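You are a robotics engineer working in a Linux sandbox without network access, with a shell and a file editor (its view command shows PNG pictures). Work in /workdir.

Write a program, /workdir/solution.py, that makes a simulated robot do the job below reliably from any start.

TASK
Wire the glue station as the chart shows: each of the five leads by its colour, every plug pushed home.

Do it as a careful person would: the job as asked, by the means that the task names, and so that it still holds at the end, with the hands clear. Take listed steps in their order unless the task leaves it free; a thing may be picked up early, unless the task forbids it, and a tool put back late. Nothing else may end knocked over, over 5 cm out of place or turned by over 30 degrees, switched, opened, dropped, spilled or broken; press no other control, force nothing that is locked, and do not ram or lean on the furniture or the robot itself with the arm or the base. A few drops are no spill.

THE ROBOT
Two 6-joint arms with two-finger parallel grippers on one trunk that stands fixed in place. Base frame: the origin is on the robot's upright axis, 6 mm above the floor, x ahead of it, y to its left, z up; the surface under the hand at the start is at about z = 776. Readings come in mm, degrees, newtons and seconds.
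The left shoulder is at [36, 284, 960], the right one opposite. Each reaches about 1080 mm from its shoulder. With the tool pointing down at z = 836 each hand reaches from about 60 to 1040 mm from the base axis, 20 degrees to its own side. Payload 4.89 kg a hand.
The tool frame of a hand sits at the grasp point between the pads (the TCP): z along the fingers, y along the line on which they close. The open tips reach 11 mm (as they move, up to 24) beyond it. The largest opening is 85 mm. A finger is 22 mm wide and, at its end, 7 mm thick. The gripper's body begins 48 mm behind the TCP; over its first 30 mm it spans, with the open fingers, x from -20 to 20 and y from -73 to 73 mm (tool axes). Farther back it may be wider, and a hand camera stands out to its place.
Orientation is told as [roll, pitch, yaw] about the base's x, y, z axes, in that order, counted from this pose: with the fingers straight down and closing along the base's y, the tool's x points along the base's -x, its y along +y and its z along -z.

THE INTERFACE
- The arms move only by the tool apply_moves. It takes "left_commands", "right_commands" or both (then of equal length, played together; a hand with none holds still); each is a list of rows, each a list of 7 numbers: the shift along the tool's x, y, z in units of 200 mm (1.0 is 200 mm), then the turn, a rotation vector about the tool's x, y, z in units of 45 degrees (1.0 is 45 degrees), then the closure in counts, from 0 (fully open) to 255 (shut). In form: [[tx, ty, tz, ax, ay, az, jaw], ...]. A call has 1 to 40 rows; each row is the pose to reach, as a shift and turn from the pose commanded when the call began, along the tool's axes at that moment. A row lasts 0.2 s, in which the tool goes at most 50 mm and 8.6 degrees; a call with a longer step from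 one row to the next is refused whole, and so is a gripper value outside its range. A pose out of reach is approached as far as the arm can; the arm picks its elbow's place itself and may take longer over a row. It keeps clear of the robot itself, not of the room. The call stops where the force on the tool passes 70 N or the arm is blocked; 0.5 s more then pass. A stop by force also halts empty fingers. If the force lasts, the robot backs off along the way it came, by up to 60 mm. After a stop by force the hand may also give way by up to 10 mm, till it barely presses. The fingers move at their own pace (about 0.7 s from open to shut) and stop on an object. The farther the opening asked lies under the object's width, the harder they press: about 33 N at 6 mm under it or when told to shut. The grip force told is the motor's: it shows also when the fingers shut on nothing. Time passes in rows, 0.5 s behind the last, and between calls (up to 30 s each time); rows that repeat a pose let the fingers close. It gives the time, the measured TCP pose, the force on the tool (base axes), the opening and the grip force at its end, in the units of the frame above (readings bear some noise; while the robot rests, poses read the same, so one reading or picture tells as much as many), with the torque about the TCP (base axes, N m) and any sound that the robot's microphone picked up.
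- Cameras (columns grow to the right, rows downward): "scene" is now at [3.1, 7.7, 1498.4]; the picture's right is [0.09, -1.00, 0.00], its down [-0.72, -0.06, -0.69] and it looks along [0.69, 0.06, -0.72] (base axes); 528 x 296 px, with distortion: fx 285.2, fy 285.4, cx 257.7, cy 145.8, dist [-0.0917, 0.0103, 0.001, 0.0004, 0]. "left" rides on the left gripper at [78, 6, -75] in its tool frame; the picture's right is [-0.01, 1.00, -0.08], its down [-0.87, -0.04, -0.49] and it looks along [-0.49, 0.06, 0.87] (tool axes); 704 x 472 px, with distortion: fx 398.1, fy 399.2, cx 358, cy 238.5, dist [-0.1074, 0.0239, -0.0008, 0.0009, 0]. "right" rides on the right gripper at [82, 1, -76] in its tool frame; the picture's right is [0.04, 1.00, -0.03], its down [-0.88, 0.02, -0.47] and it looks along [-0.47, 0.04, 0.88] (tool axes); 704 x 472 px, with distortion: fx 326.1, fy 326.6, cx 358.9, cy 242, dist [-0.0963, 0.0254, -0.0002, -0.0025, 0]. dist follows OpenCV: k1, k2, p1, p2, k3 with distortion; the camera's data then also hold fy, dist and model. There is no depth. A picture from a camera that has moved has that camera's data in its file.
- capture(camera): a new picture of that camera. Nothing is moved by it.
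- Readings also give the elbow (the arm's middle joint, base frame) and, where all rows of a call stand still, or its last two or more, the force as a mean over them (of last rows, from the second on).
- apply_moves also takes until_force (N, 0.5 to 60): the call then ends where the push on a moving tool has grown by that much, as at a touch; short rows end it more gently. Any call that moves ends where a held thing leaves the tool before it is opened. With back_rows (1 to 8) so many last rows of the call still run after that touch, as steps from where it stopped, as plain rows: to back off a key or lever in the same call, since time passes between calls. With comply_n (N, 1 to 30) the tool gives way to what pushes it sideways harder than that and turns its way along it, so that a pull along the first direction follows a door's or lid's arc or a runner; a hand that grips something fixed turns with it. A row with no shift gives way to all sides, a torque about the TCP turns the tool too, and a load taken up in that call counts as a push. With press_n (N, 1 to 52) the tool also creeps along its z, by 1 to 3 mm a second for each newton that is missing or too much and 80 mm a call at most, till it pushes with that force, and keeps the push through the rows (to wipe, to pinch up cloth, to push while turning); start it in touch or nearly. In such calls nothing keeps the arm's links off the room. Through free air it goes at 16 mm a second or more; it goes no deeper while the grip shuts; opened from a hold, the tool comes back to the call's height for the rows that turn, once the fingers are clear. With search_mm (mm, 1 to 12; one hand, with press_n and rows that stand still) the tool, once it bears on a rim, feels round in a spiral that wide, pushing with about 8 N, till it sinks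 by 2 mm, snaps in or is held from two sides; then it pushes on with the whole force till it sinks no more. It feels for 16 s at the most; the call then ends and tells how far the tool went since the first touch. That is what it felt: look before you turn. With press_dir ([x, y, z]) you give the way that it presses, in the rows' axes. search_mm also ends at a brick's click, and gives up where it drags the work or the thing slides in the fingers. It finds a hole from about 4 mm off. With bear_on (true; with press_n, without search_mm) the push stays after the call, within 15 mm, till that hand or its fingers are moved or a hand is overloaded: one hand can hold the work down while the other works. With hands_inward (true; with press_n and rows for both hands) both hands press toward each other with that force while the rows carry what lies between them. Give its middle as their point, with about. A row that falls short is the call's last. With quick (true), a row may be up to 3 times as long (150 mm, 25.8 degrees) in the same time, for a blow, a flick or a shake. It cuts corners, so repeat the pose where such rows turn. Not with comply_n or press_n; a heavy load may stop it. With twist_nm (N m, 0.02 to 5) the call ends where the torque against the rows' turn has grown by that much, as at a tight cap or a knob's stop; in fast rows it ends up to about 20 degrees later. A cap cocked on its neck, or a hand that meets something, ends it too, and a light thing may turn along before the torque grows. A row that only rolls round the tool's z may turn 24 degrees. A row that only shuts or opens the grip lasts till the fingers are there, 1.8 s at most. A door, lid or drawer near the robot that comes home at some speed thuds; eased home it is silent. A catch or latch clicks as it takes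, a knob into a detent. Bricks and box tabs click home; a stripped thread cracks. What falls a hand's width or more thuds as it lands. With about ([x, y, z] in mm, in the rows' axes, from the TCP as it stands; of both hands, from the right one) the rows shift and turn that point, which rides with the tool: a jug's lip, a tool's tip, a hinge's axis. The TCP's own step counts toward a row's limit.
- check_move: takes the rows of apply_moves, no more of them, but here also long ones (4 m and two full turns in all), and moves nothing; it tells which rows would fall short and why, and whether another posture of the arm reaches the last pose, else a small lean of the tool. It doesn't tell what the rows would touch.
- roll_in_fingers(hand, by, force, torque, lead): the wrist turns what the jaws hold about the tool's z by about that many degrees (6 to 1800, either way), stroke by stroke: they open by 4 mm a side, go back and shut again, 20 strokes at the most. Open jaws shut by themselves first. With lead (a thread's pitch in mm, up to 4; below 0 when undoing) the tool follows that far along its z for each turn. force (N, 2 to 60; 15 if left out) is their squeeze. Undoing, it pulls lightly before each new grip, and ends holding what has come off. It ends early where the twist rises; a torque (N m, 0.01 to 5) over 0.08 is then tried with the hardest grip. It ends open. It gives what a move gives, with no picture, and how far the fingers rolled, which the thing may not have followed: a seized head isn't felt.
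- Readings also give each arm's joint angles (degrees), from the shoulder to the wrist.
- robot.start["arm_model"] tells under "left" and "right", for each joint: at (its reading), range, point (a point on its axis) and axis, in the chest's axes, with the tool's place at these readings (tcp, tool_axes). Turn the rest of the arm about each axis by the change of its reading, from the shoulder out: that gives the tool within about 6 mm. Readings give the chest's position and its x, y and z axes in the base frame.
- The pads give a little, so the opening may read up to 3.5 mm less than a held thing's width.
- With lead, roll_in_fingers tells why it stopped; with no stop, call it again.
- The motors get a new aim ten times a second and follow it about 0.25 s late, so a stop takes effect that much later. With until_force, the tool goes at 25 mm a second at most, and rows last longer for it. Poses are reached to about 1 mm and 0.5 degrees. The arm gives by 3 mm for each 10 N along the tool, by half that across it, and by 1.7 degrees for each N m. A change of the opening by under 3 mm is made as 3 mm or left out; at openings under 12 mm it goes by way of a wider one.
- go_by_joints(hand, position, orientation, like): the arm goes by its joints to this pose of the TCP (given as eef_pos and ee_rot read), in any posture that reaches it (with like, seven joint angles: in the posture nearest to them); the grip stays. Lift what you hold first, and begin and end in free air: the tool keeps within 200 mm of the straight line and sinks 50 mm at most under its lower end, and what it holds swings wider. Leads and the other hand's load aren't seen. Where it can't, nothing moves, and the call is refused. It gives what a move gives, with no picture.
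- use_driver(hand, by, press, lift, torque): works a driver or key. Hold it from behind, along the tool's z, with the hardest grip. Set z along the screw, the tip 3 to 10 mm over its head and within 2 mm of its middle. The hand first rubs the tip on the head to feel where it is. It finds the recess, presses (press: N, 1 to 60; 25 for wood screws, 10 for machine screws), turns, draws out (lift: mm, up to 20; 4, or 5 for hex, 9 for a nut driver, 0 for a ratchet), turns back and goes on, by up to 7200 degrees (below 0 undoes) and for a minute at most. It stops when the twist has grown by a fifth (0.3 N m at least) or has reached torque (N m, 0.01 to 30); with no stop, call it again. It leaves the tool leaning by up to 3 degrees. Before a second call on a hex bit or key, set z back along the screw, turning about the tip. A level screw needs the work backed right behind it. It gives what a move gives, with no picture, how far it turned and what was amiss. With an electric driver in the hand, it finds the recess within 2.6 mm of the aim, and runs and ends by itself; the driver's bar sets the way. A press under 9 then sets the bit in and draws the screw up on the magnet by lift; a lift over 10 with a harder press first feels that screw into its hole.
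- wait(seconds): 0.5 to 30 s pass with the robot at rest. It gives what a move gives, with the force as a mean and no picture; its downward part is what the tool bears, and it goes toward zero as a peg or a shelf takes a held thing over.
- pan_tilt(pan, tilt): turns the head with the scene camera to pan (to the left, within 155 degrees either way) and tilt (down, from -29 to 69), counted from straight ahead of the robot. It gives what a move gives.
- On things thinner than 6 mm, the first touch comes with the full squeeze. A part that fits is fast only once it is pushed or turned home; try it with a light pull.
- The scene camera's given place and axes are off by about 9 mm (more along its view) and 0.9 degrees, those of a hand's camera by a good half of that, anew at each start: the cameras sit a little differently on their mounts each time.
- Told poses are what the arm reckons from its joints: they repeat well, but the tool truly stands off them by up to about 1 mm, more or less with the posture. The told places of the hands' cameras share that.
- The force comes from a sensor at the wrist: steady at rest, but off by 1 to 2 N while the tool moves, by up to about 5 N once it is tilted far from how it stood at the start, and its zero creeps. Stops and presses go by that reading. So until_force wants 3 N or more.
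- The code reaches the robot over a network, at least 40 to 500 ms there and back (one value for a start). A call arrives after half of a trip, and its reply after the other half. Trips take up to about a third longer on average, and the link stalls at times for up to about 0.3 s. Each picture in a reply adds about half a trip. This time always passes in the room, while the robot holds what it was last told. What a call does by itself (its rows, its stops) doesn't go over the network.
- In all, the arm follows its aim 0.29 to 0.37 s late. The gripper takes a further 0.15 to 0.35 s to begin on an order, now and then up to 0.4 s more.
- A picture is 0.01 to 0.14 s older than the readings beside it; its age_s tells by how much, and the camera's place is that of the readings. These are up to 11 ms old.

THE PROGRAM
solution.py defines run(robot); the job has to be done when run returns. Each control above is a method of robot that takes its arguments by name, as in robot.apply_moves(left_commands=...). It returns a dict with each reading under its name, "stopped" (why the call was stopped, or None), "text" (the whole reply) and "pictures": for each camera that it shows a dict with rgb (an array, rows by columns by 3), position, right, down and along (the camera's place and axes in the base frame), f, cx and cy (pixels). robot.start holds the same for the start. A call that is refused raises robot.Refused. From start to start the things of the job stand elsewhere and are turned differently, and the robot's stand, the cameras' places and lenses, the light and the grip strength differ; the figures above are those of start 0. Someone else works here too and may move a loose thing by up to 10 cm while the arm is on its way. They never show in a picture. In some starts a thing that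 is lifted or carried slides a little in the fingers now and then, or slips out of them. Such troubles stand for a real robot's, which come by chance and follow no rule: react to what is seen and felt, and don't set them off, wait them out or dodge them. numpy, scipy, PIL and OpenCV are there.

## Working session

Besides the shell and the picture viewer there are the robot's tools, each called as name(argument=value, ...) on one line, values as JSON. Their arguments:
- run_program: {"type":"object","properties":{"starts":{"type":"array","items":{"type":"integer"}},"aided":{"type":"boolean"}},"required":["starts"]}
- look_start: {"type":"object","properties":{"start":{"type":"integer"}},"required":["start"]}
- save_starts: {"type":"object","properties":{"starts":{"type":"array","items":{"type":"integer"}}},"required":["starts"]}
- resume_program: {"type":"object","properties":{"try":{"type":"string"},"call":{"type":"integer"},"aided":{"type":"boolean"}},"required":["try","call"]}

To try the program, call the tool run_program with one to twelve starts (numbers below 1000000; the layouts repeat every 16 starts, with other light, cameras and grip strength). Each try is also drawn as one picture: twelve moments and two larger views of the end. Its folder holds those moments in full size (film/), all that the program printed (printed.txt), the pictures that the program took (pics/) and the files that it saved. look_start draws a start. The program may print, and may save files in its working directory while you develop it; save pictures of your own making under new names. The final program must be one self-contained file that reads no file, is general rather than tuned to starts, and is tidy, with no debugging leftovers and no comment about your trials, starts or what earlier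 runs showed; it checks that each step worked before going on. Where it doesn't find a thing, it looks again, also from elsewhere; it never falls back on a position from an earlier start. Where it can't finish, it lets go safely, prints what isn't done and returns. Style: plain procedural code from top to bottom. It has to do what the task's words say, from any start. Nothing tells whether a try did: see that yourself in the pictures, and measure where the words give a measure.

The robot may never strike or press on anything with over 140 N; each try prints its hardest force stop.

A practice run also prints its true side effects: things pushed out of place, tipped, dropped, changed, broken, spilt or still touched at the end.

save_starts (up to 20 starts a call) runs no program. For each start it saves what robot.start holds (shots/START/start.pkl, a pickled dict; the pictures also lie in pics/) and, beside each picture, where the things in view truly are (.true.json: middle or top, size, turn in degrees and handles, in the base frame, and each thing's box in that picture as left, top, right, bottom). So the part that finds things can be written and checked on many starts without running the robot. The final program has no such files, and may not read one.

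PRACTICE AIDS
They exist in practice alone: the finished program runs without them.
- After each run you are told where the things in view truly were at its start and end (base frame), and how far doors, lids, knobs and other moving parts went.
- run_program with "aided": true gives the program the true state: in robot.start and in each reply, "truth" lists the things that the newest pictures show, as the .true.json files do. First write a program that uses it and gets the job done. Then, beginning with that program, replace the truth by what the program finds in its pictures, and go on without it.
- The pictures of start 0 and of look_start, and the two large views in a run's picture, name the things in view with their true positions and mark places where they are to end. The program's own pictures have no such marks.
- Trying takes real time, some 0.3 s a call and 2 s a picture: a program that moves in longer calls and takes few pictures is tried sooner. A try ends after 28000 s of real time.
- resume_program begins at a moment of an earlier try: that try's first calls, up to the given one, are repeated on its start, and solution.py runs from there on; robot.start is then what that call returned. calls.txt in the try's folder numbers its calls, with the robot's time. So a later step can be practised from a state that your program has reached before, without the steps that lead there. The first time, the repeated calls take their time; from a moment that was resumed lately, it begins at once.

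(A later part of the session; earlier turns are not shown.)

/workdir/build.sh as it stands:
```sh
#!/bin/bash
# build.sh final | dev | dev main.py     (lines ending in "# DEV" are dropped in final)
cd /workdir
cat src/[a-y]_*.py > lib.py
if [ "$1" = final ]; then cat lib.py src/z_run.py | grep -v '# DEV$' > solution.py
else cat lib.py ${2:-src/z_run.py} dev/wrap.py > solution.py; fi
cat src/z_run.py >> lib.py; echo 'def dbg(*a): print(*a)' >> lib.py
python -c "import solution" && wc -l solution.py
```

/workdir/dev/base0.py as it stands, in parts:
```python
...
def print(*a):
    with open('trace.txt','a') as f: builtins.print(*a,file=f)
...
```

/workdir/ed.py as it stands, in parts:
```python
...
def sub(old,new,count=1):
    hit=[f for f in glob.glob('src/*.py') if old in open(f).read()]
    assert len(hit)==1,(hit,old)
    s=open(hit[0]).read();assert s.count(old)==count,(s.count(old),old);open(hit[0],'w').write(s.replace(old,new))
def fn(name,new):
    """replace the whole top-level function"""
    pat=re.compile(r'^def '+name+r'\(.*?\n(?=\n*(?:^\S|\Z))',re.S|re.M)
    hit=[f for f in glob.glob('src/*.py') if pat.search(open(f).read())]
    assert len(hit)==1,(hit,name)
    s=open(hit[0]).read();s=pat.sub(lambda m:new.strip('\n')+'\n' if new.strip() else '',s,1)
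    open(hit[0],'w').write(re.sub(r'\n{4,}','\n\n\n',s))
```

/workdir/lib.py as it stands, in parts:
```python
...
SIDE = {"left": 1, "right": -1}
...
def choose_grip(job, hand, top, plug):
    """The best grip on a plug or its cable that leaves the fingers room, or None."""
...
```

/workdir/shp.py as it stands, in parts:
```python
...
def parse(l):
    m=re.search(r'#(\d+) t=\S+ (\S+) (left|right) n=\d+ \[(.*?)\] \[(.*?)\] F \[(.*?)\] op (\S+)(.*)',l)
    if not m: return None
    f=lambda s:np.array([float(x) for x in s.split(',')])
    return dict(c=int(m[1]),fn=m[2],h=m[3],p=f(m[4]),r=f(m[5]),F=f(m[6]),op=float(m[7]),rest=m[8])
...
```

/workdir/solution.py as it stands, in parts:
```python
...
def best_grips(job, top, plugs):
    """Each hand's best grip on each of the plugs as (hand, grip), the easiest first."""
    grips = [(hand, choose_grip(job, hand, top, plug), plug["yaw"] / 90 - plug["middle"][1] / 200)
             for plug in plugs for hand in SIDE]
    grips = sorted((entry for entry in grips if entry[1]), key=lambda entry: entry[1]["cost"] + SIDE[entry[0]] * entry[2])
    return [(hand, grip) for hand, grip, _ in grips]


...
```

```bash
cd /workdir && cat src/g_survey.py src/h_grip.py
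```

```text
# ---------------------------------------------------------------- surveying the station

def note_row(job, sockets):
    """Takes the row's middle and the way that it faces from the sockets."""
    x, y, _ = np.array(list(sockets.values())).T
    job["middle"] = np.mean([sockets[name] for name in TIMER], 0)
    job["yaw"] = -float(np.degrees(np.arctan(np.polyfit(y, x, 1)[0])))


def believable(job, mount, sockets, names):
    """Whether a fit found these sockets level, where the row was seen, with the camera on its mount."""
    return (all(name in sockets for name in names) and length(mount[:3]) < 35 and length(mount[3:]) < 4
            and np.ptp([sockets[name][2] for name in names]) < 8
            and length(sockets[TIMER[2]] - job["middle"]) < 60)


def find_timer(job):
    """Looks over the bench from high up until three views agree on the timer's five sockets."""
    sightings = []
    for x, y, yaw in ((430, 260, 20), (520, 170, 8), (500, 200, 28), (420, 300, 35), (500, 280, 10),
                      (540, 160, -8), (540, 240, 20)):
        for hand, side in SIDE.items():
            move(job, hand, [(np.array([x, side * y, 1090.0]), -side * yaw, 22.0)], WIDE, rest=1)
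            view = look(job, hand)
            spots = five_spots(view, 790)
            if spots is not None:
                sightings.append((view["place"], spots))
        points = timer_from(sightings)
        if points is not None:
            note_row(job, dict(zip(TIMER, points)))
            return True
    return False


def view_row(job, hand, along, yaw, tilt, distance):
    """Looks at a place in the row of sockets, from farther off if need be; gives a list of views."""
    target = row_point(job, 0, SIDE[hand] * along, job["middle"][2])
    for more in (0, 40, 80, 120):
        pose = looking_pose(job, hand, target, job["yaw"] + SIDE[hand] * yaw, tilt, distance + more)
        if room_for(job, hand, shifted(pose, 12 * heading(job["yaw"])), WIDE):
            move(job, hand, [pose], WIDE, rest=2)
            return [look(job, hand)]
    return []


def survey_side(job, hand, back):
    """Calibrates one hand's camera and measures the timer and the devices on that side."""
    park(job, OTHER[hand])
    job["mount"][hand] = np.zeros(6)
    views, marks = [], []
    for yaw, tilt, distance in ((-10, 35, 290), (-35, 28, 270), (10, 38, 270), (-20, 40, 300), (0, 25, 300)):
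        for view in view_row(job, hand, 0, yaw, tilt, distance + back) if len(views) < 3 else []:
            five = timer_rings(view, job["middle"], job["yaw"])
            if five is not None:
                marks += [(len(views), name, pixel) for name, pixel in zip(TIMER, project(view, five))]
                views.append(view)
                sockets = dict(zip(TIMER, five))
    if len(views) < 2:
        return False
    mount, sockets = measure_sockets(views, *adjust(views, marks, sockets), job["yaw"])
    if not believable(job, mount, sockets, TIMER):
        return False
    note_row(job, sockets)
    for along, yaw, tilt, distance in ((40, 0, 35, 170), (150, -35, 30, 200), (150, -10, 10, 200),
                                       (170, 25, 35, 200), (240, 0, 35, 160), (320, -20, 10, 210),
                                       (330, 0, 42, 250), (390, 0, 35, 170), (360, 35, 30, 200)):
        views += view_row(job, hand, along, yaw, tilt, distance + back)
    mount, sockets = measure_sockets(views, mount, sockets, job["yaw"])
    if not believable(job, mount, sockets, TIMER):
        return False
    note_row(job, sockets)
    side = row_point(job, 0, SIDE[hand] * 390, job["middle"][2])
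    found = lone_sockets([remounted(view, mount) for view in views], side, job["yaw"])
    sockets.update(name_sockets(found, DEVICES[hand]))
    mount, sockets = measure_sockets(views, mount, sockets, job["yaw"])
    if not believable(job, mount, sockets, TIMER + DEVICES[hand]):
        return False
    note_row(job, sockets)
    job["mount"][hand] = mount
    job["sockets"][hand] = sockets
    return True


def share_sockets(job):
    """Gives each hand the sockets that only the other has measured, allowing for the arms' offset."""
    for hand in SIDE:
        own, others = job["sockets"][hand], job["sockets"][OTHER[hand]]
        offset = np.mean([own[name] - others[name] for name in TIMER], 0)
        own.update({name: place + offset for name, place in others.items() if name not in own})


def overview(job, hand, variant=0):
    """A map of the whole bench; each variant looks from another place."""
    before, along, yaw, tilt, distance = OVERVIEWS[variant % len(OVERVIEWS)]
    z = job["table"][hand] + PLUG_RADIUS
    target = row_point(job, before, SIDE[hand] * along, z)
    poses = (looking_pose(job, hand, target, job["yaw"] + SIDE[hand] * (yaw - turn), tilt + lean, distance - nearer)
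             for lean in (0, 10, 20) for turn in (0, 20, 40) for nearer in (0, 60))
    pose = next((pose for pose in poses if room_for(job, hand, pose, WIDE)), job["aim"][hand])
    # A second view from the side shows what the fingers hide.
    beside, views = shifted(pose, SIDE[hand] * 135 * heading(job["yaw"] + 90)), []
    for place in [beside] * room_for(job, hand, beside, WIDE) + [pose]:
        travel(job, hand, place, WIDE)
        views.insert(0, look(job, hand))
    if "edge" not in job:
        job["edge"] = bench_edge(job, views[0])
    return scan(job, views, row_point(job, 160, 0, z), (290, 620))


def feel_table(job, hand):
    """Finds the bench's height by touching a free spot with the fingertips."""
    job["table"][hand] = job["middle"][2] - SOCKET_HEIGHT
    top = overview(job, hand)
    space = free_space(top)
    spots = [row_point(job, before, SIDE[hand] * along, job["table"][hand])
             for before in range(100, 261, 20) for along in range(-40, 261, 20)]
    for spot in sorted(spots, key=lambda spot: -map_values(top, space, spot[None])[0]):
        pose = pinch_pose(spot, job["yaw"] - SIDE[hand] * 45, WORK_TILT, 13)
        if room_for(job, hand, pose, 13):
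            travel(job, hand, shifted(pose, 14 * UP), 13)
            touched = move(job, hand, [shifted(pose, -16 * UP)], step=2, until_force=4)
            job["table"][hand] += job["aim"][hand][0][2] - pose[0][2]
            move(job, hand, [shifted(pose, 80 * UP)])
            return bool(touched)
    return False

# ---------------------------------------------------------------- planning grips

def tip_depth(tilt, opening):
    """How far the fingers' lowest corners lie below the TCP."""
    reach = 24.5 - (opening - 11.6) ** 2 / 420
    return reach * np.cos(np.radians(tilt)) + 11 * abs(np.sin(np.radians(tilt)))


def pinch_pose(point, yaw, tilt, opening):
    """The pose in which the fingertips stand on the bench to either side of the point."""
    return point - 24 * np.sin(np.radians(tilt)) * heading(yaw) + tip_depth(tilt, opening) * UP, yaw, tilt


def hold_drop(plug, height, radius):
    """How far a plug that is taken with the TCP at this height will lie below the TCP once it is level."""
    sine, cosine = np.sin(np.radians(plug["pitch"])), np.cos(np.radians(plug["pitch"]))
    return (height - plug["raised"] - WORK_FRONT * sine) / cosine - radius


def work_point(plug):
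    """Where the fingertips take a plug in order to plug it in."""
    tilt, pitch = WORK_TILT - plug["pitch"], np.radians(plug["pitch"])
    drop = hold_drop(plug, tip_depth(tilt, 13) + 1, PLUG_RADIUS)
    behind = WORK_FRONT * np.cos(pitch) - drop * np.sin(pitch) - 24 * np.sin(np.radians(tilt))
    return plug["front"] - behind * heading(plug["yaw"])


def home_pose(job, hand, name, drop=21.0):
    """The pose in which a plug that is held drop mm below the TCP is home in this socket."""
    return job["sockets"][hand][name] - WORK_FRONT * heading(job["yaw"]) + drop * UP, job["yaw"], WORK_TILT


def open_sockets(job, colour):
    return [name for name in WIRING[colour] if name not in job["done"]]


def leads_in_turn(job):
    """The unfinished leads: first one that is half done, last those that wait or have given much trouble."""
    def turn(colour):
        trouble = 2 * max(job["setbacks"].count(colour) - 9, 0)
        return 5 * len(open_sockets(job, colour)) + trouble + 25 * (colour == LAST_LEAD and job["aside"] == "done")

    return sorted((colour for colour in WIRING if open_sockets(job, colour)), key=turn)


def goals_in_reach(job, hand, colour):
    """The places to which this hand can take the next plug of this colour."""
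    names = open_sockets(job, colour)
    if colour == LAST_LEAD and job["aside"] == "due":
        if len(names) == 1:
            return [ASIDE] if hand == "left" else []
        names = names[:1]
    return [name for name in names
            if arm_points(job, hand, shifted(home_pose(job, hand, name), 10 * heading(job["yaw"]))) is not None]


def boots(job, colour):
    """Where the cable of this colour comes out of its plugs once they are in."""
    return np.array([job["sockets"]["left"][name] - 45 * heading(job["yaw"]) for name in WIRING[colour]])


def aside_point(job):
    """A place in the bench's left corner, beyond the last device."""
    along = max(row_place(job, socket)[1] for socket in job["sockets"]["left"].values())
    return row_point(job, job["edge"] - 110, along + 105, job["table"]["left"])


def will_cover(job, colour, points):
    """Which of the points lie in the stretch of the bench that a lead spans after its turn."""
    ends = boots(job, colour)
    if colour == LAST_LEAD and job["aside"] == "due":
        ends[1] = aside_point(job)
    span = row_place(job, ends)[1]
    return abs(row_place(job, points)[1] - span.mean()) < np.ptp(span) / 2 + 45


def room_to_grip(job, hand, pose, opening):
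    """Whether the hand can come down to this pose, clear of the plugs that are already in."""
    above = shifted(pose, -70 * tool_axes(*pose[1:])[:, 2])
    points = np.linspace(hand_outline(pose, opening), hand_outline(above, opening), 4).reshape(-1, 3)
    for name in job["done"]:
        offset = points - job["sockets"][hand][name]
        if ((offset @ heading(job["yaw"]) > -48) & (abs(offset @ heading(job["yaw"] + 90)) < 25)
                & (offset[:, 2] < 15)).any():
            return False
    return room_for(job, hand, pose, opening) and room_for(job, hand, above, opening)


def grip_choices(top, plug):
    """Ways to take a lead: (cost, point, heading of the lead there, mm behind the plug, turn, tilt, kind)."""
    yaw = plug["yaw"]
    choices = [(0, work_point(plug), yaw, 0, 0, WORK_TILT - plug["pitch"], "work")] * (plug["raised"] < 14)
    for flip, tilt, skew in itertools.product((0, 180), (0, 15, 30, -15), (0, -20, 20, -40, 40)):
        cost = flip / 180 + abs(tilt) / 6 + (skew / 10) ** 2
        for back in (0, 7, -7):
            point = plug["middle"] - back * heading(yaw)
            choices.append((14 + cost + abs(back) / 3, point, yaw, back, flip + skew, tilt, "body"))
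    if plug["hanging"]:
        choices = []
    for number, (point, way) in list(enumerate(follow_cable(top, plug)))[2::2]:
        for flip, tilt, skew in itertools.product((0, 180), (0, 15), (0, -35, 35)):
            cost = 24 + number / 2 + flip / 180 + abs(tilt) / 3 + abs(skew) / 6
            choices.append((cost, point, way, 28 + 6 * number, flip + skew, tilt, "cable"))
    return choices


def crowding(top, layer, point, yaw, width):
    """The cost of other things where the fingers take something this wide: most if they run across it."""
    def share(lowest, highest):
        s, t = np.mgrid[-12:12.1:2, lowest:highest:9j][..., None]
        return map_values(top, layer, point + s * heading(yaw) + t * heading(yaw + 90)).mean()

    left, right = (share(side * (width / 2 + 2), side * (width / 2 + 12)) for side in (1, -1))
    return 22 * (left + right) + 100 * min(left, right) + 80 * share(-width / 2 - 1, width / 2 + 1)


def choose_grip(job, hand, top, plug):
    """The best grip on a plug or its cable that leaves the fingers room, or None."""
    things, own = clutter(top, plug, 3), top["shows"][plug["colour"]]
    on_plug = things * stroke(top, [plug["front"], plug["middle"] - 14 * heading(plug["yaw"])], 12)
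    tall = np.maximum(ndimage.grey_opening(things, 7), 0.15 * things) + 2 * on_plug
    crossed = (things * stroke(top, pin_line(plug), 30)).sum() > 40
    direct = bool(goals_in_reach(job, hand, plug["colour"]))
    layers = {"work": things + 2 * on_plug, "body": tall, "cable": clutter(top)}
    # A cable counts towards its own crowding, and that much is let off.
    alone = np.percentile([crowding(top, own, *place, 13) for place in follow_cable(top, plug)] + [35], 20)
    hidden = 1 - ndimage.minimum_filter(top["seen"], 31, mode="constant")
    grips = []
    for cost, point, way, back, turn, tilt, kind in grip_choices(top, plug):
        yaw, skew = wrap(way + turn), np.radians(abs(wrap(2 * turn)) / 2)
        opening = 13 / np.cos(skew) + 22 * np.tan(skew) + 6
        if kind == "cable":
            crowd = max(crowding(top, layers[kind], point, way, 13) - min(1.1 * alone, 38), 0)
        else:
            crowd = crowding(top, layers[kind], point, yaw, opening - 6)
        # Where a grip has been tried before, what crowds it is the likely reason that it came to nothing.
        tries = sum(1 + (abs(yaw - angle) < 15) for place, angle in job["tried"] if length((point - place)[:2]) < 18)
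        blame = crowd if kind == "cable" or not tries else crowding(top, things, point, yaw, opening - 6)
        cost += crowd + tries * (3 + min(2 * blame, 10))
        cost += 30 * map_values(top, hidden, point[None])[0] + 14 * (kind == "work" and not direct)
        # Closing turns the lead into line with the fingers, which must not jam its ends against a device.
        flip = 180 * (turn > 90)
        ends = point + np.outer([back - 26, back + 18 + PINS[plug["colour"]]], heading(yaw + flip))
        if not skew or back > 60 or row_place(job, ends)[0].min() > 3:
            grips.append({"cost": cost, "kind": kind, "point": at_height(point, job["table"][hand]), "yaw": yaw,
                          "tilt": tilt, "opening": opening, "back": back, "flip": flip,
                          "draw": (PINS[plug["colour"]] + 22) * (crossed and kind != "cable")})
    for grip in sorted(grips, key=lambda grip: grip["cost"]):
        grip["pose"] = pinch_pose(grip["point"], grip["yaw"], grip["tilt"], grip["opening"])
        if room_to_grip(job, hand, grip["pose"], grip["opening"]):
            return grip
    return None


def free_space(top, plug=None):
    """How far each place of the map lies from the nearest thing."""
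    return ndimage.distance_transform_edt((cv2.blur(clutter(top, plug), (3, 3)) < 0.4) & (top["seen"] > 0))


def hauling_spot(job, hand, plug, grip):
    """The pose to which to haul a cable that hangs over the edge: in, and towards its sockets."""
    start = row_place(job, grip["point"])[1]
    goal = np.mean([row_place(job, job["sockets"][hand][name])[1] for name in WIRING[plug["colour"]]])
    poses = (pinch_pose(row_point(job, before, start + np.clip(goal - start, -most, most), job["table"][hand]),
                        grip["yaw"], grip["tilt"], 13) for before in (100, 140, 180) for most in (120, 60, 0))
    return next((pose for pose in poses if room_to_grip(job, hand, pose, 30)), None)


def aside_spot(job, hand, grip):
    """The pose in which to lay a held lead down so that its plug waits in the corner, or None."""
    poses = (pinch_pose(aside_point(job) - grip["back"] * heading(yaw), wrap(yaw + grip["flip"]), grip["tilt"], 13)
             for yaw in job["yaw"] + np.array([110, 80, 140, 170, 50, 195]))
    return next((pose for pose in poses if room_to_grip(job, hand, pose, 30)), None)


def free_spot(job, hand, top, plug, grip):
    """The pose in which to lay a held lead down so that its plug is easy to take, or None."""
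    space = free_space(top, plug)
    middles = np.array([row_point(job, before, along, job["table"][hand])
                        for before in np.arange(90, job["edge"] - 50, 15) for along in range(-360, 361, 15)])
    pull = at_height(plug["middle"], job["table"][hand]) - middles
    earlier = itertools.takewhile(lambda colour: colour != plug["colour"], leads_in_turn(job))
    covered, spots = sum(will_cover(job, colour, middles) for colour in earlier) > 0, []
    # A plug that is carried across another cable may hook its own cable round that one.
    crossed = map_values(top, clutter(top, plug), np.linspace(middles, middles + pull, 150)).mean(0) * length(pull)
    for yaw in job["yaw"] + np.arange(-105, 106, 15):
        line = np.arange(-35, 16 + PINS[plug["colour"]], 10)[:, None, None] * heading(yaw)
        cost = (np.maximum(38 - map_values(top, space, middles + line).min(0), 0) + length(pull) / 25
                + abs(wrap(yaw - plug["yaw"])) / 25 + abs(yaw - job["yaw"]) / 40 + 12 * covered + 0.6 * crossed
                + np.maximum(abs(row_place(job, middles)[0] - 165) - 25, 0) / 7 + 20 * (length(pull) < 40))
        if grip["back"] > 60:
            cost += 150 * (1 - pull @ heading(yaw) / (length(pull) + 1))
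        points = middles - grip["back"] * heading(yaw)
        cost += np.maximum(row_place(job, points)[0] - job["edge"] + 20, 0)
        spots += zip(cost, middles, points, itertools.repeat(yaw))
    takers = [taker for taker in SIDE if goals_in_reach(job, taker, plug["colour"])]
    for _, middle, point, yaw in sorted(spots, key=lambda spot: spot[0])[:4000]:
        pose = pinch_pose(point, wrap(yaw + grip["flip"]), grip["tilt"], 13)
        if abs(pose[1] - grip["yaw"]) > 200:
            continue
        if any(all(room_to_grip(job, taker, pinch_pose(middle, yaw + spring, WORK_TILT, 21), 21)
                   for spring in (-25, 25)) for taker in takers) and room_to_grip(job, hand, pose, 30):
            return pose
    return None
```

```bash
cd /workdir && cat src/i_work.py src/y_job.py src/z_run.py
```

```text
# ---------------------------------------------------------------- handling the leads

def opening_now(job, hand):
    return job["now"][hand + "_opening"]


def holding(job, hand):
    return job["now"][hand + "_grip_force"] > 2.5


def force_now(job, hand):
    return np.array(job["now"][hand + "_contact_force"], float)


def nudge(job, hand, shift, **options):
    return move(job, hand, [shifted(job["aim"][hand], shift)], **options)


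def set_fingers(job, hand, opening):
    return nudge(job, hand, 0 * UP, opening=opening, rest=2)


def heard(job, sound, since):
    return any(sound in noise for noise in job["sounds"][since:])


def inspect_plug(job, hand, plug, grip):
    """Looks at a plug from close by; gives the map and the plug in it, which may be None."""
    target = at_height((plug["middle"] + grip["point"]) / 2, job["table"][hand] + PLUG_RADIUS)
    poses = (looking_pose(job, hand, target, grip["yaw"] + share * (job["yaw"] - grip["yaw"]), tilt, distance)
             for distance in (235 + grip["back"] / 2, 360) for tilt in (3, 15, 28) for share in (0, 0.3, 0.6, 1))
    pose = next((pose for pose in poses if room_for(job, hand, pose, WIDE)), None)
    if pose is not None:
        travel(job, hand, pose, WIDE)
    top = scan(job, [look(job, hand)], target, (170, 170))
    return top, same_plug(hanging_ends(job, top, plug["colour"]) if plug["hanging"] else top["plugs"], plug, 30)


def measure_lie(job, hand, top, plug):
    """Looks at a plug from both sides to see how far it dips its pin and how high it lies."""
    above, eyes, sights = job["aim"][hand], [top["eye"]], [plug]
    for side in (-90, 90):
        poses = (shifted(above, far * heading(plug["yaw"] + side)) for far in (110, 75, 40))
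        for pose in (pose for pose in poses if room_for(job, hand, pose, WIDE)):
            move(job, hand, [pose], rest=1)
            view = look(job, hand)
            seen = same_plug(find_plugs(top_view(job, [view], plug["middle"], (70, 70)), plug["colour"]), plug, 20)
            if seen and abs(wrap(seen["yaw"] - plug["yaw"])) < 25:
                eyes.append(view["place"])
                sights.append(seen)
                break
    if length(np.ptp(eyes, 0)) < 70:
        return
    lines = np.array([seen["middle"] for seen in sights]) - eyes
    axis = np.linalg.svd(np.cross(lines, heading([seen["yaw"] for seen in sights])))[2][-1]
    pitch = np.degrees(np.arcsin(-axis[2])) * np.sign(axis @ heading(plug["yaw"]))
    # A slanting plug has its middle off the bench, by about a millimetre for four degrees.
    rise = triangulate(np.array(eyes), lines)[0][2] - plug["middle"][2]
    if pitch > 3.2:
        plug["pitch"] = min(pitch, 4 + 3.7 * max(rise, 0), 30)
    elif pitch < -3.2 and rise > 2.2:
        plug["pitch"] = max(1.25 * pitch, -3.7 * rise, -20)
    slope = np.sin(np.radians(plug["pitch"]))
    lift = rise - 15 * abs(slope)
    plug["raised"] = float(lift * (lift > 3.5) + 28 * max(-slope, 0))
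    plug["front"] = plug["front"] + lines[0] * plug["raised"] / lines[0, 2]


def let_go(job, hand):
    """Opens the fingers a little, draws them back along their own line and sheds any cable."""
    set_fingers(job, hand, max(opening_now(job, hand), 12) + 9)
    nudge(job, hand, -65 * tool_now(job, hand)[1][:, 2], step=18, until_force=SNAG)
    if row_clearance(job, hand_outline(job["aim"][hand], WIDE)).min() > 3:
        set_fingers(job, hand, WIDE)


def get_clear(job, hand):
    """Raises the open hand slowly out of the leads' reach, and slips off a loop that holds a finger."""
    low = job["aim"][hand]
    before, along = row_place(job, low[0])
    highs = ((row_point(job, max(before, out), share * along, job["middle"][2] + 280), *low[1:])
             for out in (130, 230) for share in (1, 0.5, 0))
    high = next((pose for pose in highs if room_for(job, hand, pose, WIDE)), low)
    for aside, twirl in ((80, 0), (-80, 0), (0, 70), (0, -70)):
        if not move(job, hand, [high], until_force=SNAG):
            return
        slack = (low[0] + aside * heading(job["yaw"] + 90), low[1] + twirl, low[2])
        move(job, hand, [low] + [slack] * room_to_grip(job, hand, slack, WIDE), until_force=SNAG)


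def spread_fingers(job, hand, openings, sink):
    """Presses on what the fingertips stand on and opens them step by step, which draws it aside."""
    nudge(job, hand, -2.7 * UP, rest=1)
    for opening in openings:
        nudge(job, hand, -sink * UP, opening=opening, rest=2)


def reach_down(job, hand, grip):
    """Lowers the fingertips beside a lead and clears away what they land on; gives their height left."""
    pose, opening, body = grip["pose"], grip["opening"], grip["kind"] == "body"
    spread = next((opening + more for more in (20, 13, 7) if room_to_grip(job, hand, pose, opening + more)), opening)
    for strokes_left in (4, 3, 2, 1, 0):
        move(job, hand, [shifted(pose, (3.5 if body else -5) * UP)], step=2.5, until_force=4)
        left = job["aim"][hand][0][2] - pose[0][2]
        if left < (5.5 if body else 2.2) or not strokes_left:
            return left
        above = shifted(pose, (left + 12) * UP)
        if left > 6.5 and grip["kind"] != "cable" and strokes_left % 2 == 0:
            # From the top of a plug the fingertips slide down its sides and get behind its neighbour.
            move(job, hand, [above])
            set_fingers(job, hand, 6)
            move(job, hand, [pose], step=2.5, until_force=4)
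            spread_fingers(job, hand, (9.3, 12.6, 16, spread), 1.5)
        else:
            spread_fingers(job, hand, (spread,), 1)
        move(job, hand, [above])
        set_fingers(job, hand, opening)


def take(job, hand, grip):
    """Grips a lead on the bench; gives the TCP's height above the bench, or None if nothing is held."""
    job["tried"].append((grip["point"], grip["yaw"]))
    if travel(job, hand, shifted(grip["pose"], 24 * UP), grip["opening"]):
        return None
    left, depth = reach_down(job, hand, grip), 0.7 + tip_depth(grip["tilt"], 12)
    # Fingertips that stand higher than a plug's flanks would ride over it.
    if left < 6:
        # The fingers grow longer as they close, so they need a little room above what they touched.
        nudge(job, hand, (depth - tip_depth(grip["tilt"], grip["opening"])) * UP)
        set_fingers(job, hand, 2 if grip["kind"] == "cable" else 9)
    if not holding(job, hand):
        let_go(job, hand)
        return None
    if grip["kind"] == "work":
        set_fingers(job, hand, 5)
    # A pin under another cable is drawn out from under it before it is lifted.
    drawn = shifted(job["aim"][hand], 2 * UP - grip["draw"] * heading(grip["yaw"] + grip["flip"]))
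    if grip["draw"] and room_to_grip(job, hand, drawn, 13):
        move(job, hand, [drawn], until_force=SNAG)
    return depth + left * (abs(left) > 2)


def carry(job, hand, pose):
    """Carries a held lead low over the others to a pose; tells whether it got there, held as before."""
    width, ends = opening_now(job, hand), []
    for position, yaw, tilt in (job["aim"][hand], pose):
        over = at_height(position, job["middle"][2] + 55)
        away = over - max(100 - row_place(job, over)[0], 0) * heading(job["yaw"])
        ends.append([(over, yaw, tilt), (away, yaw, tilt)])
    stopped = move(job, hand, ends[0] + ends[1][::-1] + [pose], step=25, rest=1, until_force=SNAG)
    return not stopped and holding(job, hand) and opening_now(job, hand) > width - 3


def swing_over(job, hand, pose, boot, leash):
    """Takes a held lead to high above a pose, with the cable lifted off the bench right up to its other boot."""
    arch = []
    for point in np.linspace(np.hstack(job["aim"][hand]), np.hstack(pose), 7):
        before, along = row_place(job, point[:3])
        place = row_point(job, max(before, 170), along, boot[2])
        rise = np.sqrt(np.clip(leash ** 2 - length(place - boot) ** 2, 100 ** 2, 370 ** 2))
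        highs = [(place + share * rise * UP, *point[3:]) for share in (1, 0.8, 0.6)]
        arch += [high for high in highs if room_for(job, hand, high, 13)][:1]
    off = shifted(job["aim"][hand], max(boot[2] + 50 - job["aim"][hand][0][2], 0) * UP)
    return not move(job, hand, [off] + arch, step=25, until_force=SNAG)


def draw_loop_away(job, hand, colour, plugs):
    """Draws the slack of a held lead out to the right, if as a loop it would lie on the other plugs."""
    ends = boots(job, colour)
    if (len(open_sockets(job, colour)) > 1 or length(ends[0] - ends[1]) > 200
            or all(plug["colour"] == colour or length(plug["middle"] - ends.mean(0)) > 350 for plug in plugs)):
        return
    along = row_place(job, ends[1])[1] - (170 if hand == "right" else 20)
    pose = (row_point(job, 200, along, job["middle"][2] + 55), job["yaw"] - 45, WORK_TILT)
    if room_for(job, hand, pose, 13) and carry(job, hand, pose):
        swing_over(job, hand, pose, ends[0], LEASH)


def lay_down(job, hand, poses):
    """Lays the held lead down at the first of the poses that it can be carried to, and gives that pose."""
    there = next((pose for pose in filter(None, poses)
                  if holding(job, hand) and carry(job, hand, shifted(pose, 18 * UP))), None)
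    position, yaw, tilt = job["aim"][hand]
    low = (at_height(position, job["table"][hand] + tip_depth(tilt, 13) + 1.5), yaw, tilt)
    if holding(job, hand) and (there or room_for(job, hand, low, 22)):
        move(job, hand, [low], step=3, until_force=4)
    let_go(job, hand)
    return there


def lay_aside(job, hand, top, grip, corner):
    """Swings the free end of the last lead over to the corner, unless another lead hangs on it."""
    boot, leash = boots(job, LAST_LEAD)[0], LEASH - grip["back"]
    early = 0.8 * np.hstack(grip["pose"]) + 0.2 * np.hstack(corner)
    free = swing_over(job, hand, (early[:3], *early[3:]), boot, leash)
    if leads_gone(job, top, look(job, OTHER[hand])) - {LAST_LEAD}:
        job["aside"], free = "off", False
    if lay_down(job, hand, [free and swing_over(job, hand, corner, boot, leash) and corner, grip["pose"]]) is corner:
        job["aside"] = "done"


# ---------------------------------------------------------------- plugging in

def short_of(job, hand, pose):
    return (pose[0] - tool_now(job, hand)[0]) @ heading(job["yaw"])


def push(job, hand, goal, limit, zero):
    """Pushes towards a pose until the plug snaps home or the load is limit newtons over zero.

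    A side load jams the pin, so each step also gives way to the sideways force.
    """
    ahead, since = heading(job["yaw"]), len(job["sounds"])
    for _ in range(40):
        force, way = force_now(job, hand) - zero, goal[0] - tool_now(job, hand)[0]
        load = -force @ ahead
        if load > (12 if heard(job, "snap", since) else limit) or way @ ahead < 0 or length(np.cross(way, ahead)) > 4.5:
            break
        step = np.clip((limit + 2 - load) / 3, 0.7, 2.5)
        if nudge(job, hand, step * ahead + np.clip((force + load * ahead) / 7, -1.2, 1.2), rest=1):
            break


def ease_off(job, hand, zero):
    ahead = heading(job["yaw"])
    nudge(job, hand, min((force_now(job, hand) - zero) @ ahead, 0) / 3.2 * ahead)


def wiggle(job, hand, radius):
    """Takes the hand once round a small circle about the plug's axis, upwards first."""
    aim, aside = job["aim"][hand], heading(job["yaw"] + 90)
    ring = [shifted(aim, radius * (np.cos(turn) * UP + np.sin(turn) * aside)) for turn in np.radians(range(0, 361, 40))]
    move(job, hand, ring + [aim], step=2, rest=1)


def push_boot(job, hand, name, short, drop):
    """Takes a plug in its socket by the boot, where the fingers bear on its back, and pushes hard.

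    Tells whether there was a plug to push.
    """
    ahead, level = heading(job["yaw"]), home_pose(job, hand, name, drop)
    goal, since = shifted(level, -14 * ahead), len(job["sounds"])
    for behind in short + np.array([31, 39, 47, 55]):
        set_fingers(job, hand, 22)
        move(job, hand, [shifted(level, -behind * ahead)], step=8)
        set_fingers(job, hand, 8)
        if opening_now(job, hand) < 10.5:
            break
    zero = force_now(job, hand)
    if not move(job, hand, [goal], step=2, until_force=4):
        return False
    set_fingers(job, hand, 1)
    for limit, radius in ((42, 2), (46, 3.5), (52, 2.5), (55, 4.5)):
        push(job, hand, goal, limit, zero)
        if not heard(job, "snap", since):
            wiggle(job, hand, radius)
        if heard(job, "snap", since):
            break
    ease_off(job, hand, zero)
    return True


def find_hole(job, hand, colour, home):
    """Sets the held plug into the socket that it stands before; tells whether it went in."""
    ahead, aside = heading(job["yaw"]), heading(job["yaw"] + 90)
    clear = -(1.15 * PINS[colour] + 5) * ahead
    for up, left in ((0.7, 0), (3.5, 0), (-2.2, 0), (6, 0), (0.7, 2.7), (0.7, -2.7)):
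        aim = shifted(home, up * UP + left * aside)
        move(job, hand, [shifted(aim, clear)], rest=1)
        look(job, hand)  # DEV
        zero, since = force_now(job, hand), len(job["sounds"])
        move(job, hand, [aim], step=2, until_force=5)
        push(job, hand, shifted(aim, 4 * ahead), 20, zero)
        ease_off(job, hand, zero)
        # A pin that has found the hole resists a light pull.
        if heard(job, "snap", since) or nudge(job, hand, -6 * ahead, step=0.8, until_force=5):
            return True
        move(job, hand, [shifted(aim, clear)], step=8)
        if opening_now(job, hand) < 10:
            break
    return False


def plug_in(job, hand, colour, name, drop, plugs):
    """Pushes the held plug home in a socket and lets go; False if it never got into the hole."""
    draw_loop_away(job, hand, colour, plugs)
    home, since = home_pose(job, hand, name, drop), len(job["sounds"])
    ready = shifted(home, -(1.15 * PINS[colour] + 10) * heading(job["yaw"]))
    if not (holding(job, hand) and carry(job, hand, ready) and find_hole(job, hand, colour, home)):
        return False
    short = max(short_of(job, hand, home), 0)
    if all(heard(job, "snap", since) or push_boot(job, hand, name, short, level) for level in BOOT_DROPS):
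        job["done"].add(name)
        job["snapped"][name] = heard(job, "snap", since)
    let_go(job, hand)
    look(job, hand)  # DEV
    return True


def looks_home(job, hand, name, colour):
    """Looks down at a socket; tells whether a plug of this colour covers its middle and stands out from it."""
    socket, ahead, aside = job["sockets"][hand][name], heading(job["yaw"]), heading(job["yaw"] + 90)
    poses = (looking_pose(job, hand, socket, job["yaw"], tilt, distance)
             for tilt in (5, 12, 20, 28, 36) for distance in (250, 300))
    pose = next((pose for pose in poses if room_for(job, hand, pose, WIDE)), None)
    if pose is None:
        return False
    travel(job, hand, pose, WIDE)
    top = top_view(job, [look(job, hand)], socket - 40 * ahead, (110, 90))
    layer = ramp(top["value"], 0.7, 0.5) if colour == "black" else lead_hues(top["rgb"])[colour]
    s, t = np.mgrid[-2:2.1:1, -3:3.1:1][..., None]
    shares = [map_values(top, layer, socket - (out + s) * ahead + t * aside).mean() for out in (0, 23, 27, 31)]
    dbg("HOME", name, np.array(shares))  # DEV
    return shares[0] > 0.7 and np.median(shares[1:]) > 0.6


def check_socket(job, colour, name):
    """Looks at a plug that was put in. If it does not look home, pushes it again or finds it gone."""
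    hand = "left" if row_place(job, job["sockets"]["left"][name])[1] > 20 else "right"
    if looks_home(job, hand, name, colour) and job["snapped"][name]:
        return
    since = len(job["sounds"])
    travel(job, hand, shifted(home_pose(job, hand, name, 45), -40 * heading(job["yaw"])), 22)
    if not push_boot(job, hand, name, 0, BOOT_DROPS[0]):
        job["done"].remove(name)
    job["snapped"][name] |= heard(job, "snap", since)
    let_go(job, hand)



# ---------------------------------------------------------------- the job

def new_job(robot):
    """Everything that is known about the robot and the station."""
    job = {"robot": robot, "now": dict(robot.start), "sounds": [], "sockets": {hand: {} for hand in SIDE},
           "done": set(), "snapped": {}, "tried": [], "doubts": [], "setbacks": [], "aside": "due", "hand": "right",
           "table": {}, "arms": {}, "aim": {}, "lean": {}, "jaw": {}, "mount": {}, "camera": {}}
    for hand in SIDE:
        job["arms"][hand] = {key: np.array(value, float) for key, value in robot.start["arm_model"][hand].items()}
        job["aim"][hand] = (None, 0.0, 0.0)
        job["aim"][hand] = pose_now(job, hand)
        job["lean"][hand], job["jaw"][hand], job["mount"][hand] = 0.0, 0.0, np.zeros(6)
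        position, axes = tool_now(job, hand)
        job["camera"][hand] = (np.array(robot.start["pictures"][hand]["position"]) - position) @ axes
    return job

def survey(job):
    """Measures the sockets and the bench; tells whether that worked."""
    if not find_timer(job):
        return False
    for hand in SIDE:
        if not any(survey_side(job, hand, back) for back in (0, 30, 60)) or not feel_table(job, hand):
            return False
    share_sockets(job)
    return True


def loose_plugs(job, top, least):
    """The plugs in the map that still have to go in: the clear ones first, and those near the devices."""
    def belief(plug):
        return plug["score"] - 0.15 * sum(length(plug["middle"] - place) < 15 for place in job["doubts"])

    plugs = []
    for colour in WIRING:
        own = [plug for plug in top["plugs"] if plug["colour"] == colour and belief(plug) > least]
        plugs += sorted(own, key=belief, reverse=True)[:len(open_sockets(job, colour))]
    return sorted(plugs, key=lambda plug: max(1.1 - belief(plug), 0) + row_place(job, plug["middle"])[0] / 30000)


def in_the_way(job, plugs, colour):
    """The other leads' plugs that would be hard to get at under this lead, the outermost first."""
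    return [plug for plug in sorted(plugs, key=lambda plug: -row_place(job, plug["middle"])[0])
            if len(open_sockets(job, colour)) == 2 and plug["colour"] != colour and plug["score"] > 1
            and job["setbacks"].count(plug["colour"]) < 4
            and row_place(job, plug["middle"])[0] < 100 and will_cover(job, colour, plug["middle"])]


def best_grips(job, top, plugs):
    """Each hand's best grip on each of the plugs as (hand, grip), the easiest first."""
    grips = [(hand, choose_grip(job, hand, top, plug), plug["yaw"] / 90 - plug["middle"][1] / 200)
             for plug in plugs for hand in SIDE]
    grips = sorted((entry for entry in grips if entry[1]), key=lambda entry: entry[1]["cost"] + SIDE[entry[0]] * entry[2])
    return [(hand, grip) for hand, grip, _ in grips]


def goal_for(job, hand, plug, plugs):
    """The goal in this hand's reach that keeps the lead's two ends from crossing, or None."""
    names = goals_in_reach(job, hand, plug["colour"])
    for other in plugs:
        if other is not plug and other["colour"] == plug["colour"]:
            leftward = heading(plug["yaw"] + 90) + heading(other["yaw"] + 90)
            names = names[::-1] if (other["middle"] - plug["middle"]) @ leftward > 0 else names
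    return next(iter(names), None)


def work_on(job, hand, top, plugs, plug, grip, name):
    """Takes a plug to the named goal, or else lays it where that is easier; tells whether it got to the goal."""
    colour = plug["colour"]
    near, close = inspect_plug(job, hand, plug, grip) if grip["back"] < 130 else (top, plug)
    grip = close and choose_grip(job, hand, near, close)
    if grip and grip["kind"] == "work" and name:
        measure_lie(job, hand, near, close)
        grip = choose_grip(job, hand, near, close)
    height = grip and take(job, hand, grip)
    if not grip or (height and grip["kind"] != "cable" and opening_now(job, hand) < 10.5):
        job["doubts"].append(plug["middle"])
    if not height:
        return False
    corner = name == ASIDE and grip["back"] < 130 and not plug["hanging"] and aside_spot(job, hand, grip)
    if corner:
        lay_aside(job, hand, top, grip, corner)
    elif not (grip["kind"] == "work" and name and 10.5 < opening_now(job, hand) < 15
              and plug_in(job, hand, colour, name, hold_drop(close, height, opening_now(job, hand) / 2), plugs)):
        spot = hauling_spot(job, hand, plug, grip) if plug["hanging"] else free_spot(job, hand, top, plug, grip)
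        lay_down(job, hand, [spot, grip["pose"]])
    if job["done"] and (name not in job["done"] or grip["cost"] > 3):
        get_clear(job, hand)
    return job["aside"] == "done" if name == ASIDE else name in job["done"]


def review_waiting(job, plugs):
    """The last lead does not wait if it will not go to the corner, or if another lead draws it out of there."""
    strayed = any(plug["colour"] == LAST_LEAD and plug["score"] > 1.1
                  and length(plug["middle"] - aside_point(job)) > 180 for plug in plugs)
    if (job["aside"] == "done" and strayed) or (job["aside"] == "due" and job["setbacks"].count(LAST_LEAD) > 9):
        job["aside"] = "off"


def next_step(job, misses):
    """Looks over the bench and does the next thing for the lead in turn; tells whether there was one."""
    if misses:
        job["hand"] = OTHER[job["hand"]]
    top = overview(job, job["hand"], misses // 2)
    plugs = loose_plugs(job, top, 0.95 if misses < 4 else 0.7)
    review_waiting(job, plugs)
    for colour in leads_in_turn(job)[:1 if misses < 6 else None]:
        own = [plug for plug in plugs if plug["colour"] == colour]
        if misses > 3 and len(own) < len(open_sockets(job, colour)):
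            own += hanging_ends(job, top, colour)
        for plug in in_the_way(job, plugs, colour) + own:
            for hand, grip in best_grips(job, top, [plug])[:1]:
                name = goal_for(job, hand, plug, plugs) if plug["colour"] == colour else None
                job["hand"] = hand
                dbg("PLUG", plug["colour"], plug["middle"], round(plug["yaw"]), round(plug["score"], 2))  # DEV
                if not work_on(job, hand, top, plugs, plug, grip, name):
                    job["setbacks"].append(plug["colour"])
                return True
    return False


def wire(job):
    """Works until every plug is in and has been seen there, or nothing more can be done."""
    misses, since = 0, len(job["sounds"])
    for _ in range(90):
        misses = 0 if next_step(job, misses) else misses + 1
        if misses == 6:
            job["doubts"].clear()
        if not leads_in_turn(job) or heard(job, "pop", since):
            since = len(job["sounds"])
            for colour in WIRING:
                for name in job["done"].intersection(WIRING[colour]):
                    check_socket(job, colour, name)
        if not leads_in_turn(job) or misses > 3 * len(OVERVIEWS):
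            return


def report(job):
    for colour in WIRING:
        for name in WIRING[colour]:
            if name not in job["done"]:
                print(f"Not done: the {colour} lead is not plugged into {name}.")
            elif not job["snapped"][name]:
                print(f"Not done: the {colour} plug in {name} did not snap home.")


def run(robot):
    job = new_job(robot)
    try:
        if survey(job):
            wire(job)
        else:
            print("The sockets and the bench could not be measured.")
    except robot.Refused as refusal:
        print("The robot refused a move:", refusal)
    for hand in SIDE:
        if holding(job, hand):
            lay_down(job, hand, [])
        park(job, hand)
    report(job)
```

```bash
cd /workdir && bash build.sh final && awk 'length>120{print FILENAME": "FNR": "length}' src/*.py; python -m pyflakes solution.py 2>&1 | head; python - <<'E'
import ast,re
src=open('/workdir/solution.py').read()
t=ast.parse(src)
for n in t.body:
    names=[n.name] if isinstance(n,ast.FunctionDef) else [x.id for x in getattr(n,'targets',[]) if isinstance(x,ast.Name)]
    for nm in names:
        c=len(re.findall(r'\b'+nm+r'\b',src))
        if c<2: print('unused',nm)
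for f in t.body:
    if isinstance(f,ast.FunctionDef):
        used={x.id for x in ast.walk(f) if isinstance(x,ast.Name) and isinstance(x.ctx,ast.Load)}
        st={x.id for x in ast.walk(f) if isinstance(x,ast.Name) and isinstance(x.ctx,ast.Store)}|{a.arg for a in f.args.args}
        u=st-used-{'_'}
        if u: print(f.name,u)
E
cat dev/wrap.py; cat ed.py
```

```text
1505 solution.py
src/z_run.py: 36: 122
python3.13: No module named pyflakes
unused outward_yaw


# ======== dev logging
import pickle as _pk, time as _tm, builtins as _bi, traceback as _tb
np.set_printoptions(precision=1, suppress=True, linewidth=200)
_LOG = []
_T0 = _tm.time()
_JOB = {}
def dbg(*a):
    with open('trace.txt', 'a') as f: _bi.print(*a, file=f)
_call0 = call
_N = [0]
def call(job, control, **kw):
    _JOB['job'] = job
    r = _call0(job, control, **kw); _N[0] += 1
    if control == 'capture':
        c = kw['camera']; p = dict(r['pictures'][c])
        p['png'] = cv2.imencode('.png', np.asarray(p.pop('rgb')))[1]
        st = _pk.dumps({k: v for k, v in job.items() if k not in ('robot', 'now')} | {'now': {k: v for k, v in job['now'].items() if k != 'pictures'}})
        _LOG.append(dict(cam=c, pic=p, tag=_tb.extract_stack()[-3].name, call=_N[0], job=st, truth=r.get('truth')))
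        dbg(f'  #{_N[0]} pic {len(_LOG)-1} {c} {_LOG[-1]["tag"]}')
    elif control == 'apply_moves':
        h = 'left' if 'left_commands' in kw else 'right'
        dbg(f"  #{_N[0]} t={r['time_s']:.0f}/{_tm.time()-_T0:.0f} {_tb.extract_stack()[-3].name} {h} n={len(kw[h+'_commands'])}", r[h+'_eef_pos'], r[h+'_ee_rot'], 'F', r[h+'_contact_force'], 'op', r[h+'_opening'], 'g%.0f' % r[h+'_grip_force'], ('HEARD ' + str(r['heard'])) if r.get('heard') else '', (r['stopped'] or '')[:75])
    return r
def _short(x):
    if isinstance(x, dict): return '{..}' if 'rgb' in x or 'robot' in x or 'points' in x else '{' + ', '.join(f'{k}:{_short(v)}' for k, v in x.items() if k not in ('pose','front')) + '}'
    if isinstance(x, (list, tuple)): return '(' + ', '.join(_short(v) for v in x[:12]) + ')'
    if isinstance(x, np.ndarray): return str(x) if x.size < 16 else f'<{x.shape}>'
    if isinstance(x, (float, np.floating)): return f'{x:.2f}'
    return str(x)
def _traced(name):
    f = globals()[name]
    def g(*a, **k):
        r = f(*a, **k); dbg(name, _short([x for x in a[1:] if name=='measure_lie' or not isinstance(x,dict)]), '->', _short(r)); return r
    globals()[name] = g
for _n in '''find_timer survey_side feel_table work_on inspect_plug choose_grip take plug_in lay_down find_hole push_boot wiggle reach_down measure_lie looks_home check_socket swing_over get_clear'''.split():
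    if _n in globals(): _traced(_n)
_run0 = run
def run(robot):
    try:
        _run0(robot)
    except Exception:
        dbg(_tb.format_exc()); raise
    finally:
        job = _JOB.get('job', {})
        _pk.dump(_LOG, open('log.pkl', 'wb'))
        _pk.dump({k: v for k, v in job.items() if k not in ('robot', 'now')}, open('job.pkl', 'wb'))
import re,glob
def sub(old,new,count=1):
    hit=[f for f in glob.glob('src/*.py') if old in open(f).read()]
    assert len(hit)==1,(hit,old)
    s=open(hit[0]).read();assert s.count(old)==count,(s.count(old),old);open(hit[0],'w').write(s.replace(old,new))
def fn(name,new):
    """replace the whole top-level function"""
    pat=re.compile(r'^def '+name+r'\(.*?\n(?=\n*(?:^\S|\Z))',re.S|re.M)
    hit=[f for f in glob.glob('src/*.py') if pat.search(open(f).read())]
    assert len(hit)==1,(hit,name)
    s=open(hit[0]).read();s=pat.sub(lambda m:new.strip('\n')+'\n' if new.strip() else '',s,1)
    open(hit[0],'w').write(re.sub(r'\n{4,}','\n\n\n',s))
```

```bash
cd /workdir && python - <<'E'
from ed import *
fn('outward_yaw','')
sub('''    grips = sorted((entry for entry in grips if entry[1]), key=lambda entry: entry[1]["cost"] + SIDE[entry[0]] * entry[2])
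    return [(hand, grip) for hand, grip, _ in grips]
''','''XX''')
fn('best_grips','''
def best_grip(job, top, plug):
    """The hand that takes this plug most easily and its grip, or None."""
    rightward = plug["yaw"] / 90 - plug["middle"][1] / 200
    grips = [(hand, choose_grip(job, hand, top, plug)) for hand in SIDE]
    return min((pair for pair in grips if pair[1]), default=None,
               key=lambda pair: pair[1]["cost"] + SIDE[pair[0]] * rightward)
''')
E
grep -n "XX" src/*.py; sed -n 25,50p src/z_run.py; ls runs | tail -5; ls runs/024_start32 runs/024_start32/pics | head -30
```

```text
src/z_run.py:38:XX
    """The other leads' plugs that would be hard to get at under this lead, the outermost first."""
    return [plug for plug in sorted(plugs, key=lambda plug: -row_place(job, plug["middle"])[0])
            if len(open_sockets(job, colour)) == 2 and plug["colour"] != colour and plug["score"] > 1
            and job["setbacks"].count(plug["colour"]) < 4
            and row_place(job, plug["middle"])[0] < 100 and will_cover(job, colour, plug["middle"])]


def best_grip(job, top, plug):
    """The hand that takes this plug most easily and its grip, or None."""
    rightward = plug["yaw"] / 90 - plug["middle"][1] / 200
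    grips = [(hand, choose_grip(job, hand, top, plug)) for hand in SIDE]
    return min((pair for pair in grips if pair[1]), default=None,
               key=lambda pair: pair[1]["cost"] + SIDE[pair[0]] * rightward)
XX

def goal_for(job, hand, plug, plugs):
    """The goal in this hand's reach that keeps the lead's two ends from crossing, or None."""
    names = goals_in_reach(job, hand, plug["colour"])
    for other in plugs:
        if other is not plug and other["colour"] == plug["colour"]:
            leftward = heading(plug["yaw"] + 90) + heading(other["yaw"] + 90)
            names = names[::-1] if (other["middle"] - plug["middle"]) @ leftward > 0 else names
    return next(iter(names), None)


def work_on(job, hand, top, plugs, plug, grip, name):
024_start45
024_start46
024_start47
025_start39
026_start32
runs/024_start32:
calls.txt
film
film.png
job.pkl
log.pkl
pics
printed.txt
solution.py
trace.txt

runs/024_start32/pics:
000_left.json
000_left.png
000_right.json
000_right.png
000_scene.json
000_scene.png
002_left.json
002_left.png
004_right.json
004_right.png
007_left.json
007_left.png
009_right.json
009_right.png
013_left.json
013_left.png
015_left.json
015_left.png
```

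View /workdir/start0/pics/000_scene.png

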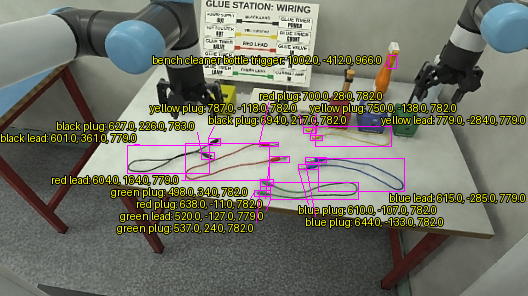

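```bash
cd /workdir && python - <<'E'
from ed import *
sub("XX\n","\n\n")
sub('''            for hand, grip in best_grips(job, top, [plug])[:1]:
                name =''','''            chosen = best_grip(job, top, plug)
            if chosen:
                hand, grip = chosen
                name =''')
import glob,re
# uniform spacing between the parts
for f in sorted(glob.glob('src/*.py')):
    s=open(f).read().strip('\n')
    open(f,'w').write(s+('\n' if 'z_run' in f else '\n\n\n'))
E
bash build.sh final; awk 'length>120' solution.py | wc -l; python - <<'E'
import re
s=open('/workdir/solution.py').read()
print([m.start() for m in re.finditer(r'\n{4,}',s)], [s[m.start()-30:m.end()+20] for m in re.finditer(r'[^\n]\n\ndef ',s) if '-----' not in s[m.start()-100:m.start()]])
E
cat dt.py; ls -d runs/024* runs/018* | tr '\n' ' '
```

```text
1505 solution.py
0
[69566] []
import sys,pickle,cv2,numpy as np,glob
from mont import mont
from lib import *
np.set_printoptions(precision=1,suppress=True,linewidth=200)
def load(run): return pickle.load(open(f'runs/{run}/log.pkl','rb'))
def endjob(run): return pickle.load(open(f'runs/{run}/job.pkl','rb'))
def vj(e):
    job=pickle.loads(e['job']);p=dict(e['pic']);p['rgb']=cv2.imdecode(p['png'],1)
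    if e['cam']=='scene': return make_view(p),job
    v=make_view(p,job['mount'][e['cam']]);v['tool']=tool_now(job,e['cam']);return v,job
def bgr(v): return np.ascontiguousarray(v['rgb'][:,:,::-1].astype(np.uint8))
def lab(im,t,flip=True):
    im=np.ascontiguousarray(im[::-1,::-1] if flip else im);cv2.putText(im,str(t),(5,im.shape[0]-8),0,0.7,(255,0,255),2);return im
if __name__=='__main__':
    cols,scale=int(sys.argv[1]),float(sys.argv[2]);ims=[]
    for a in sys.argv[3:]:
        if '_' in a: L=load(a);continue
        e=L[int(a)];ims.append(lab(bgr(vj(e)[0]),f"{a} {e['cam']} {e['tag']}",e['cam']!='scene'))
    cv2.imwrite('v/a.png',mont(ims,cols,scale))
runs/018_start17 runs/018_start18 runs/018_start19 runs/018_start20 runs/018_start21 runs/018_start22 runs/018_start23 runs/018_start24 runs/018_start26 runs/018_start28 runs/018_start29 runs/018_start30 runs/024_start32 runs/024_start33 runs/024_start34 runs/024_start36 runs/024_start37 runs/024_start38 runs/024_start39 runs/024_start40 runs/024_start44 runs/024_start45 runs/024_start46 runs/024_start47 
```

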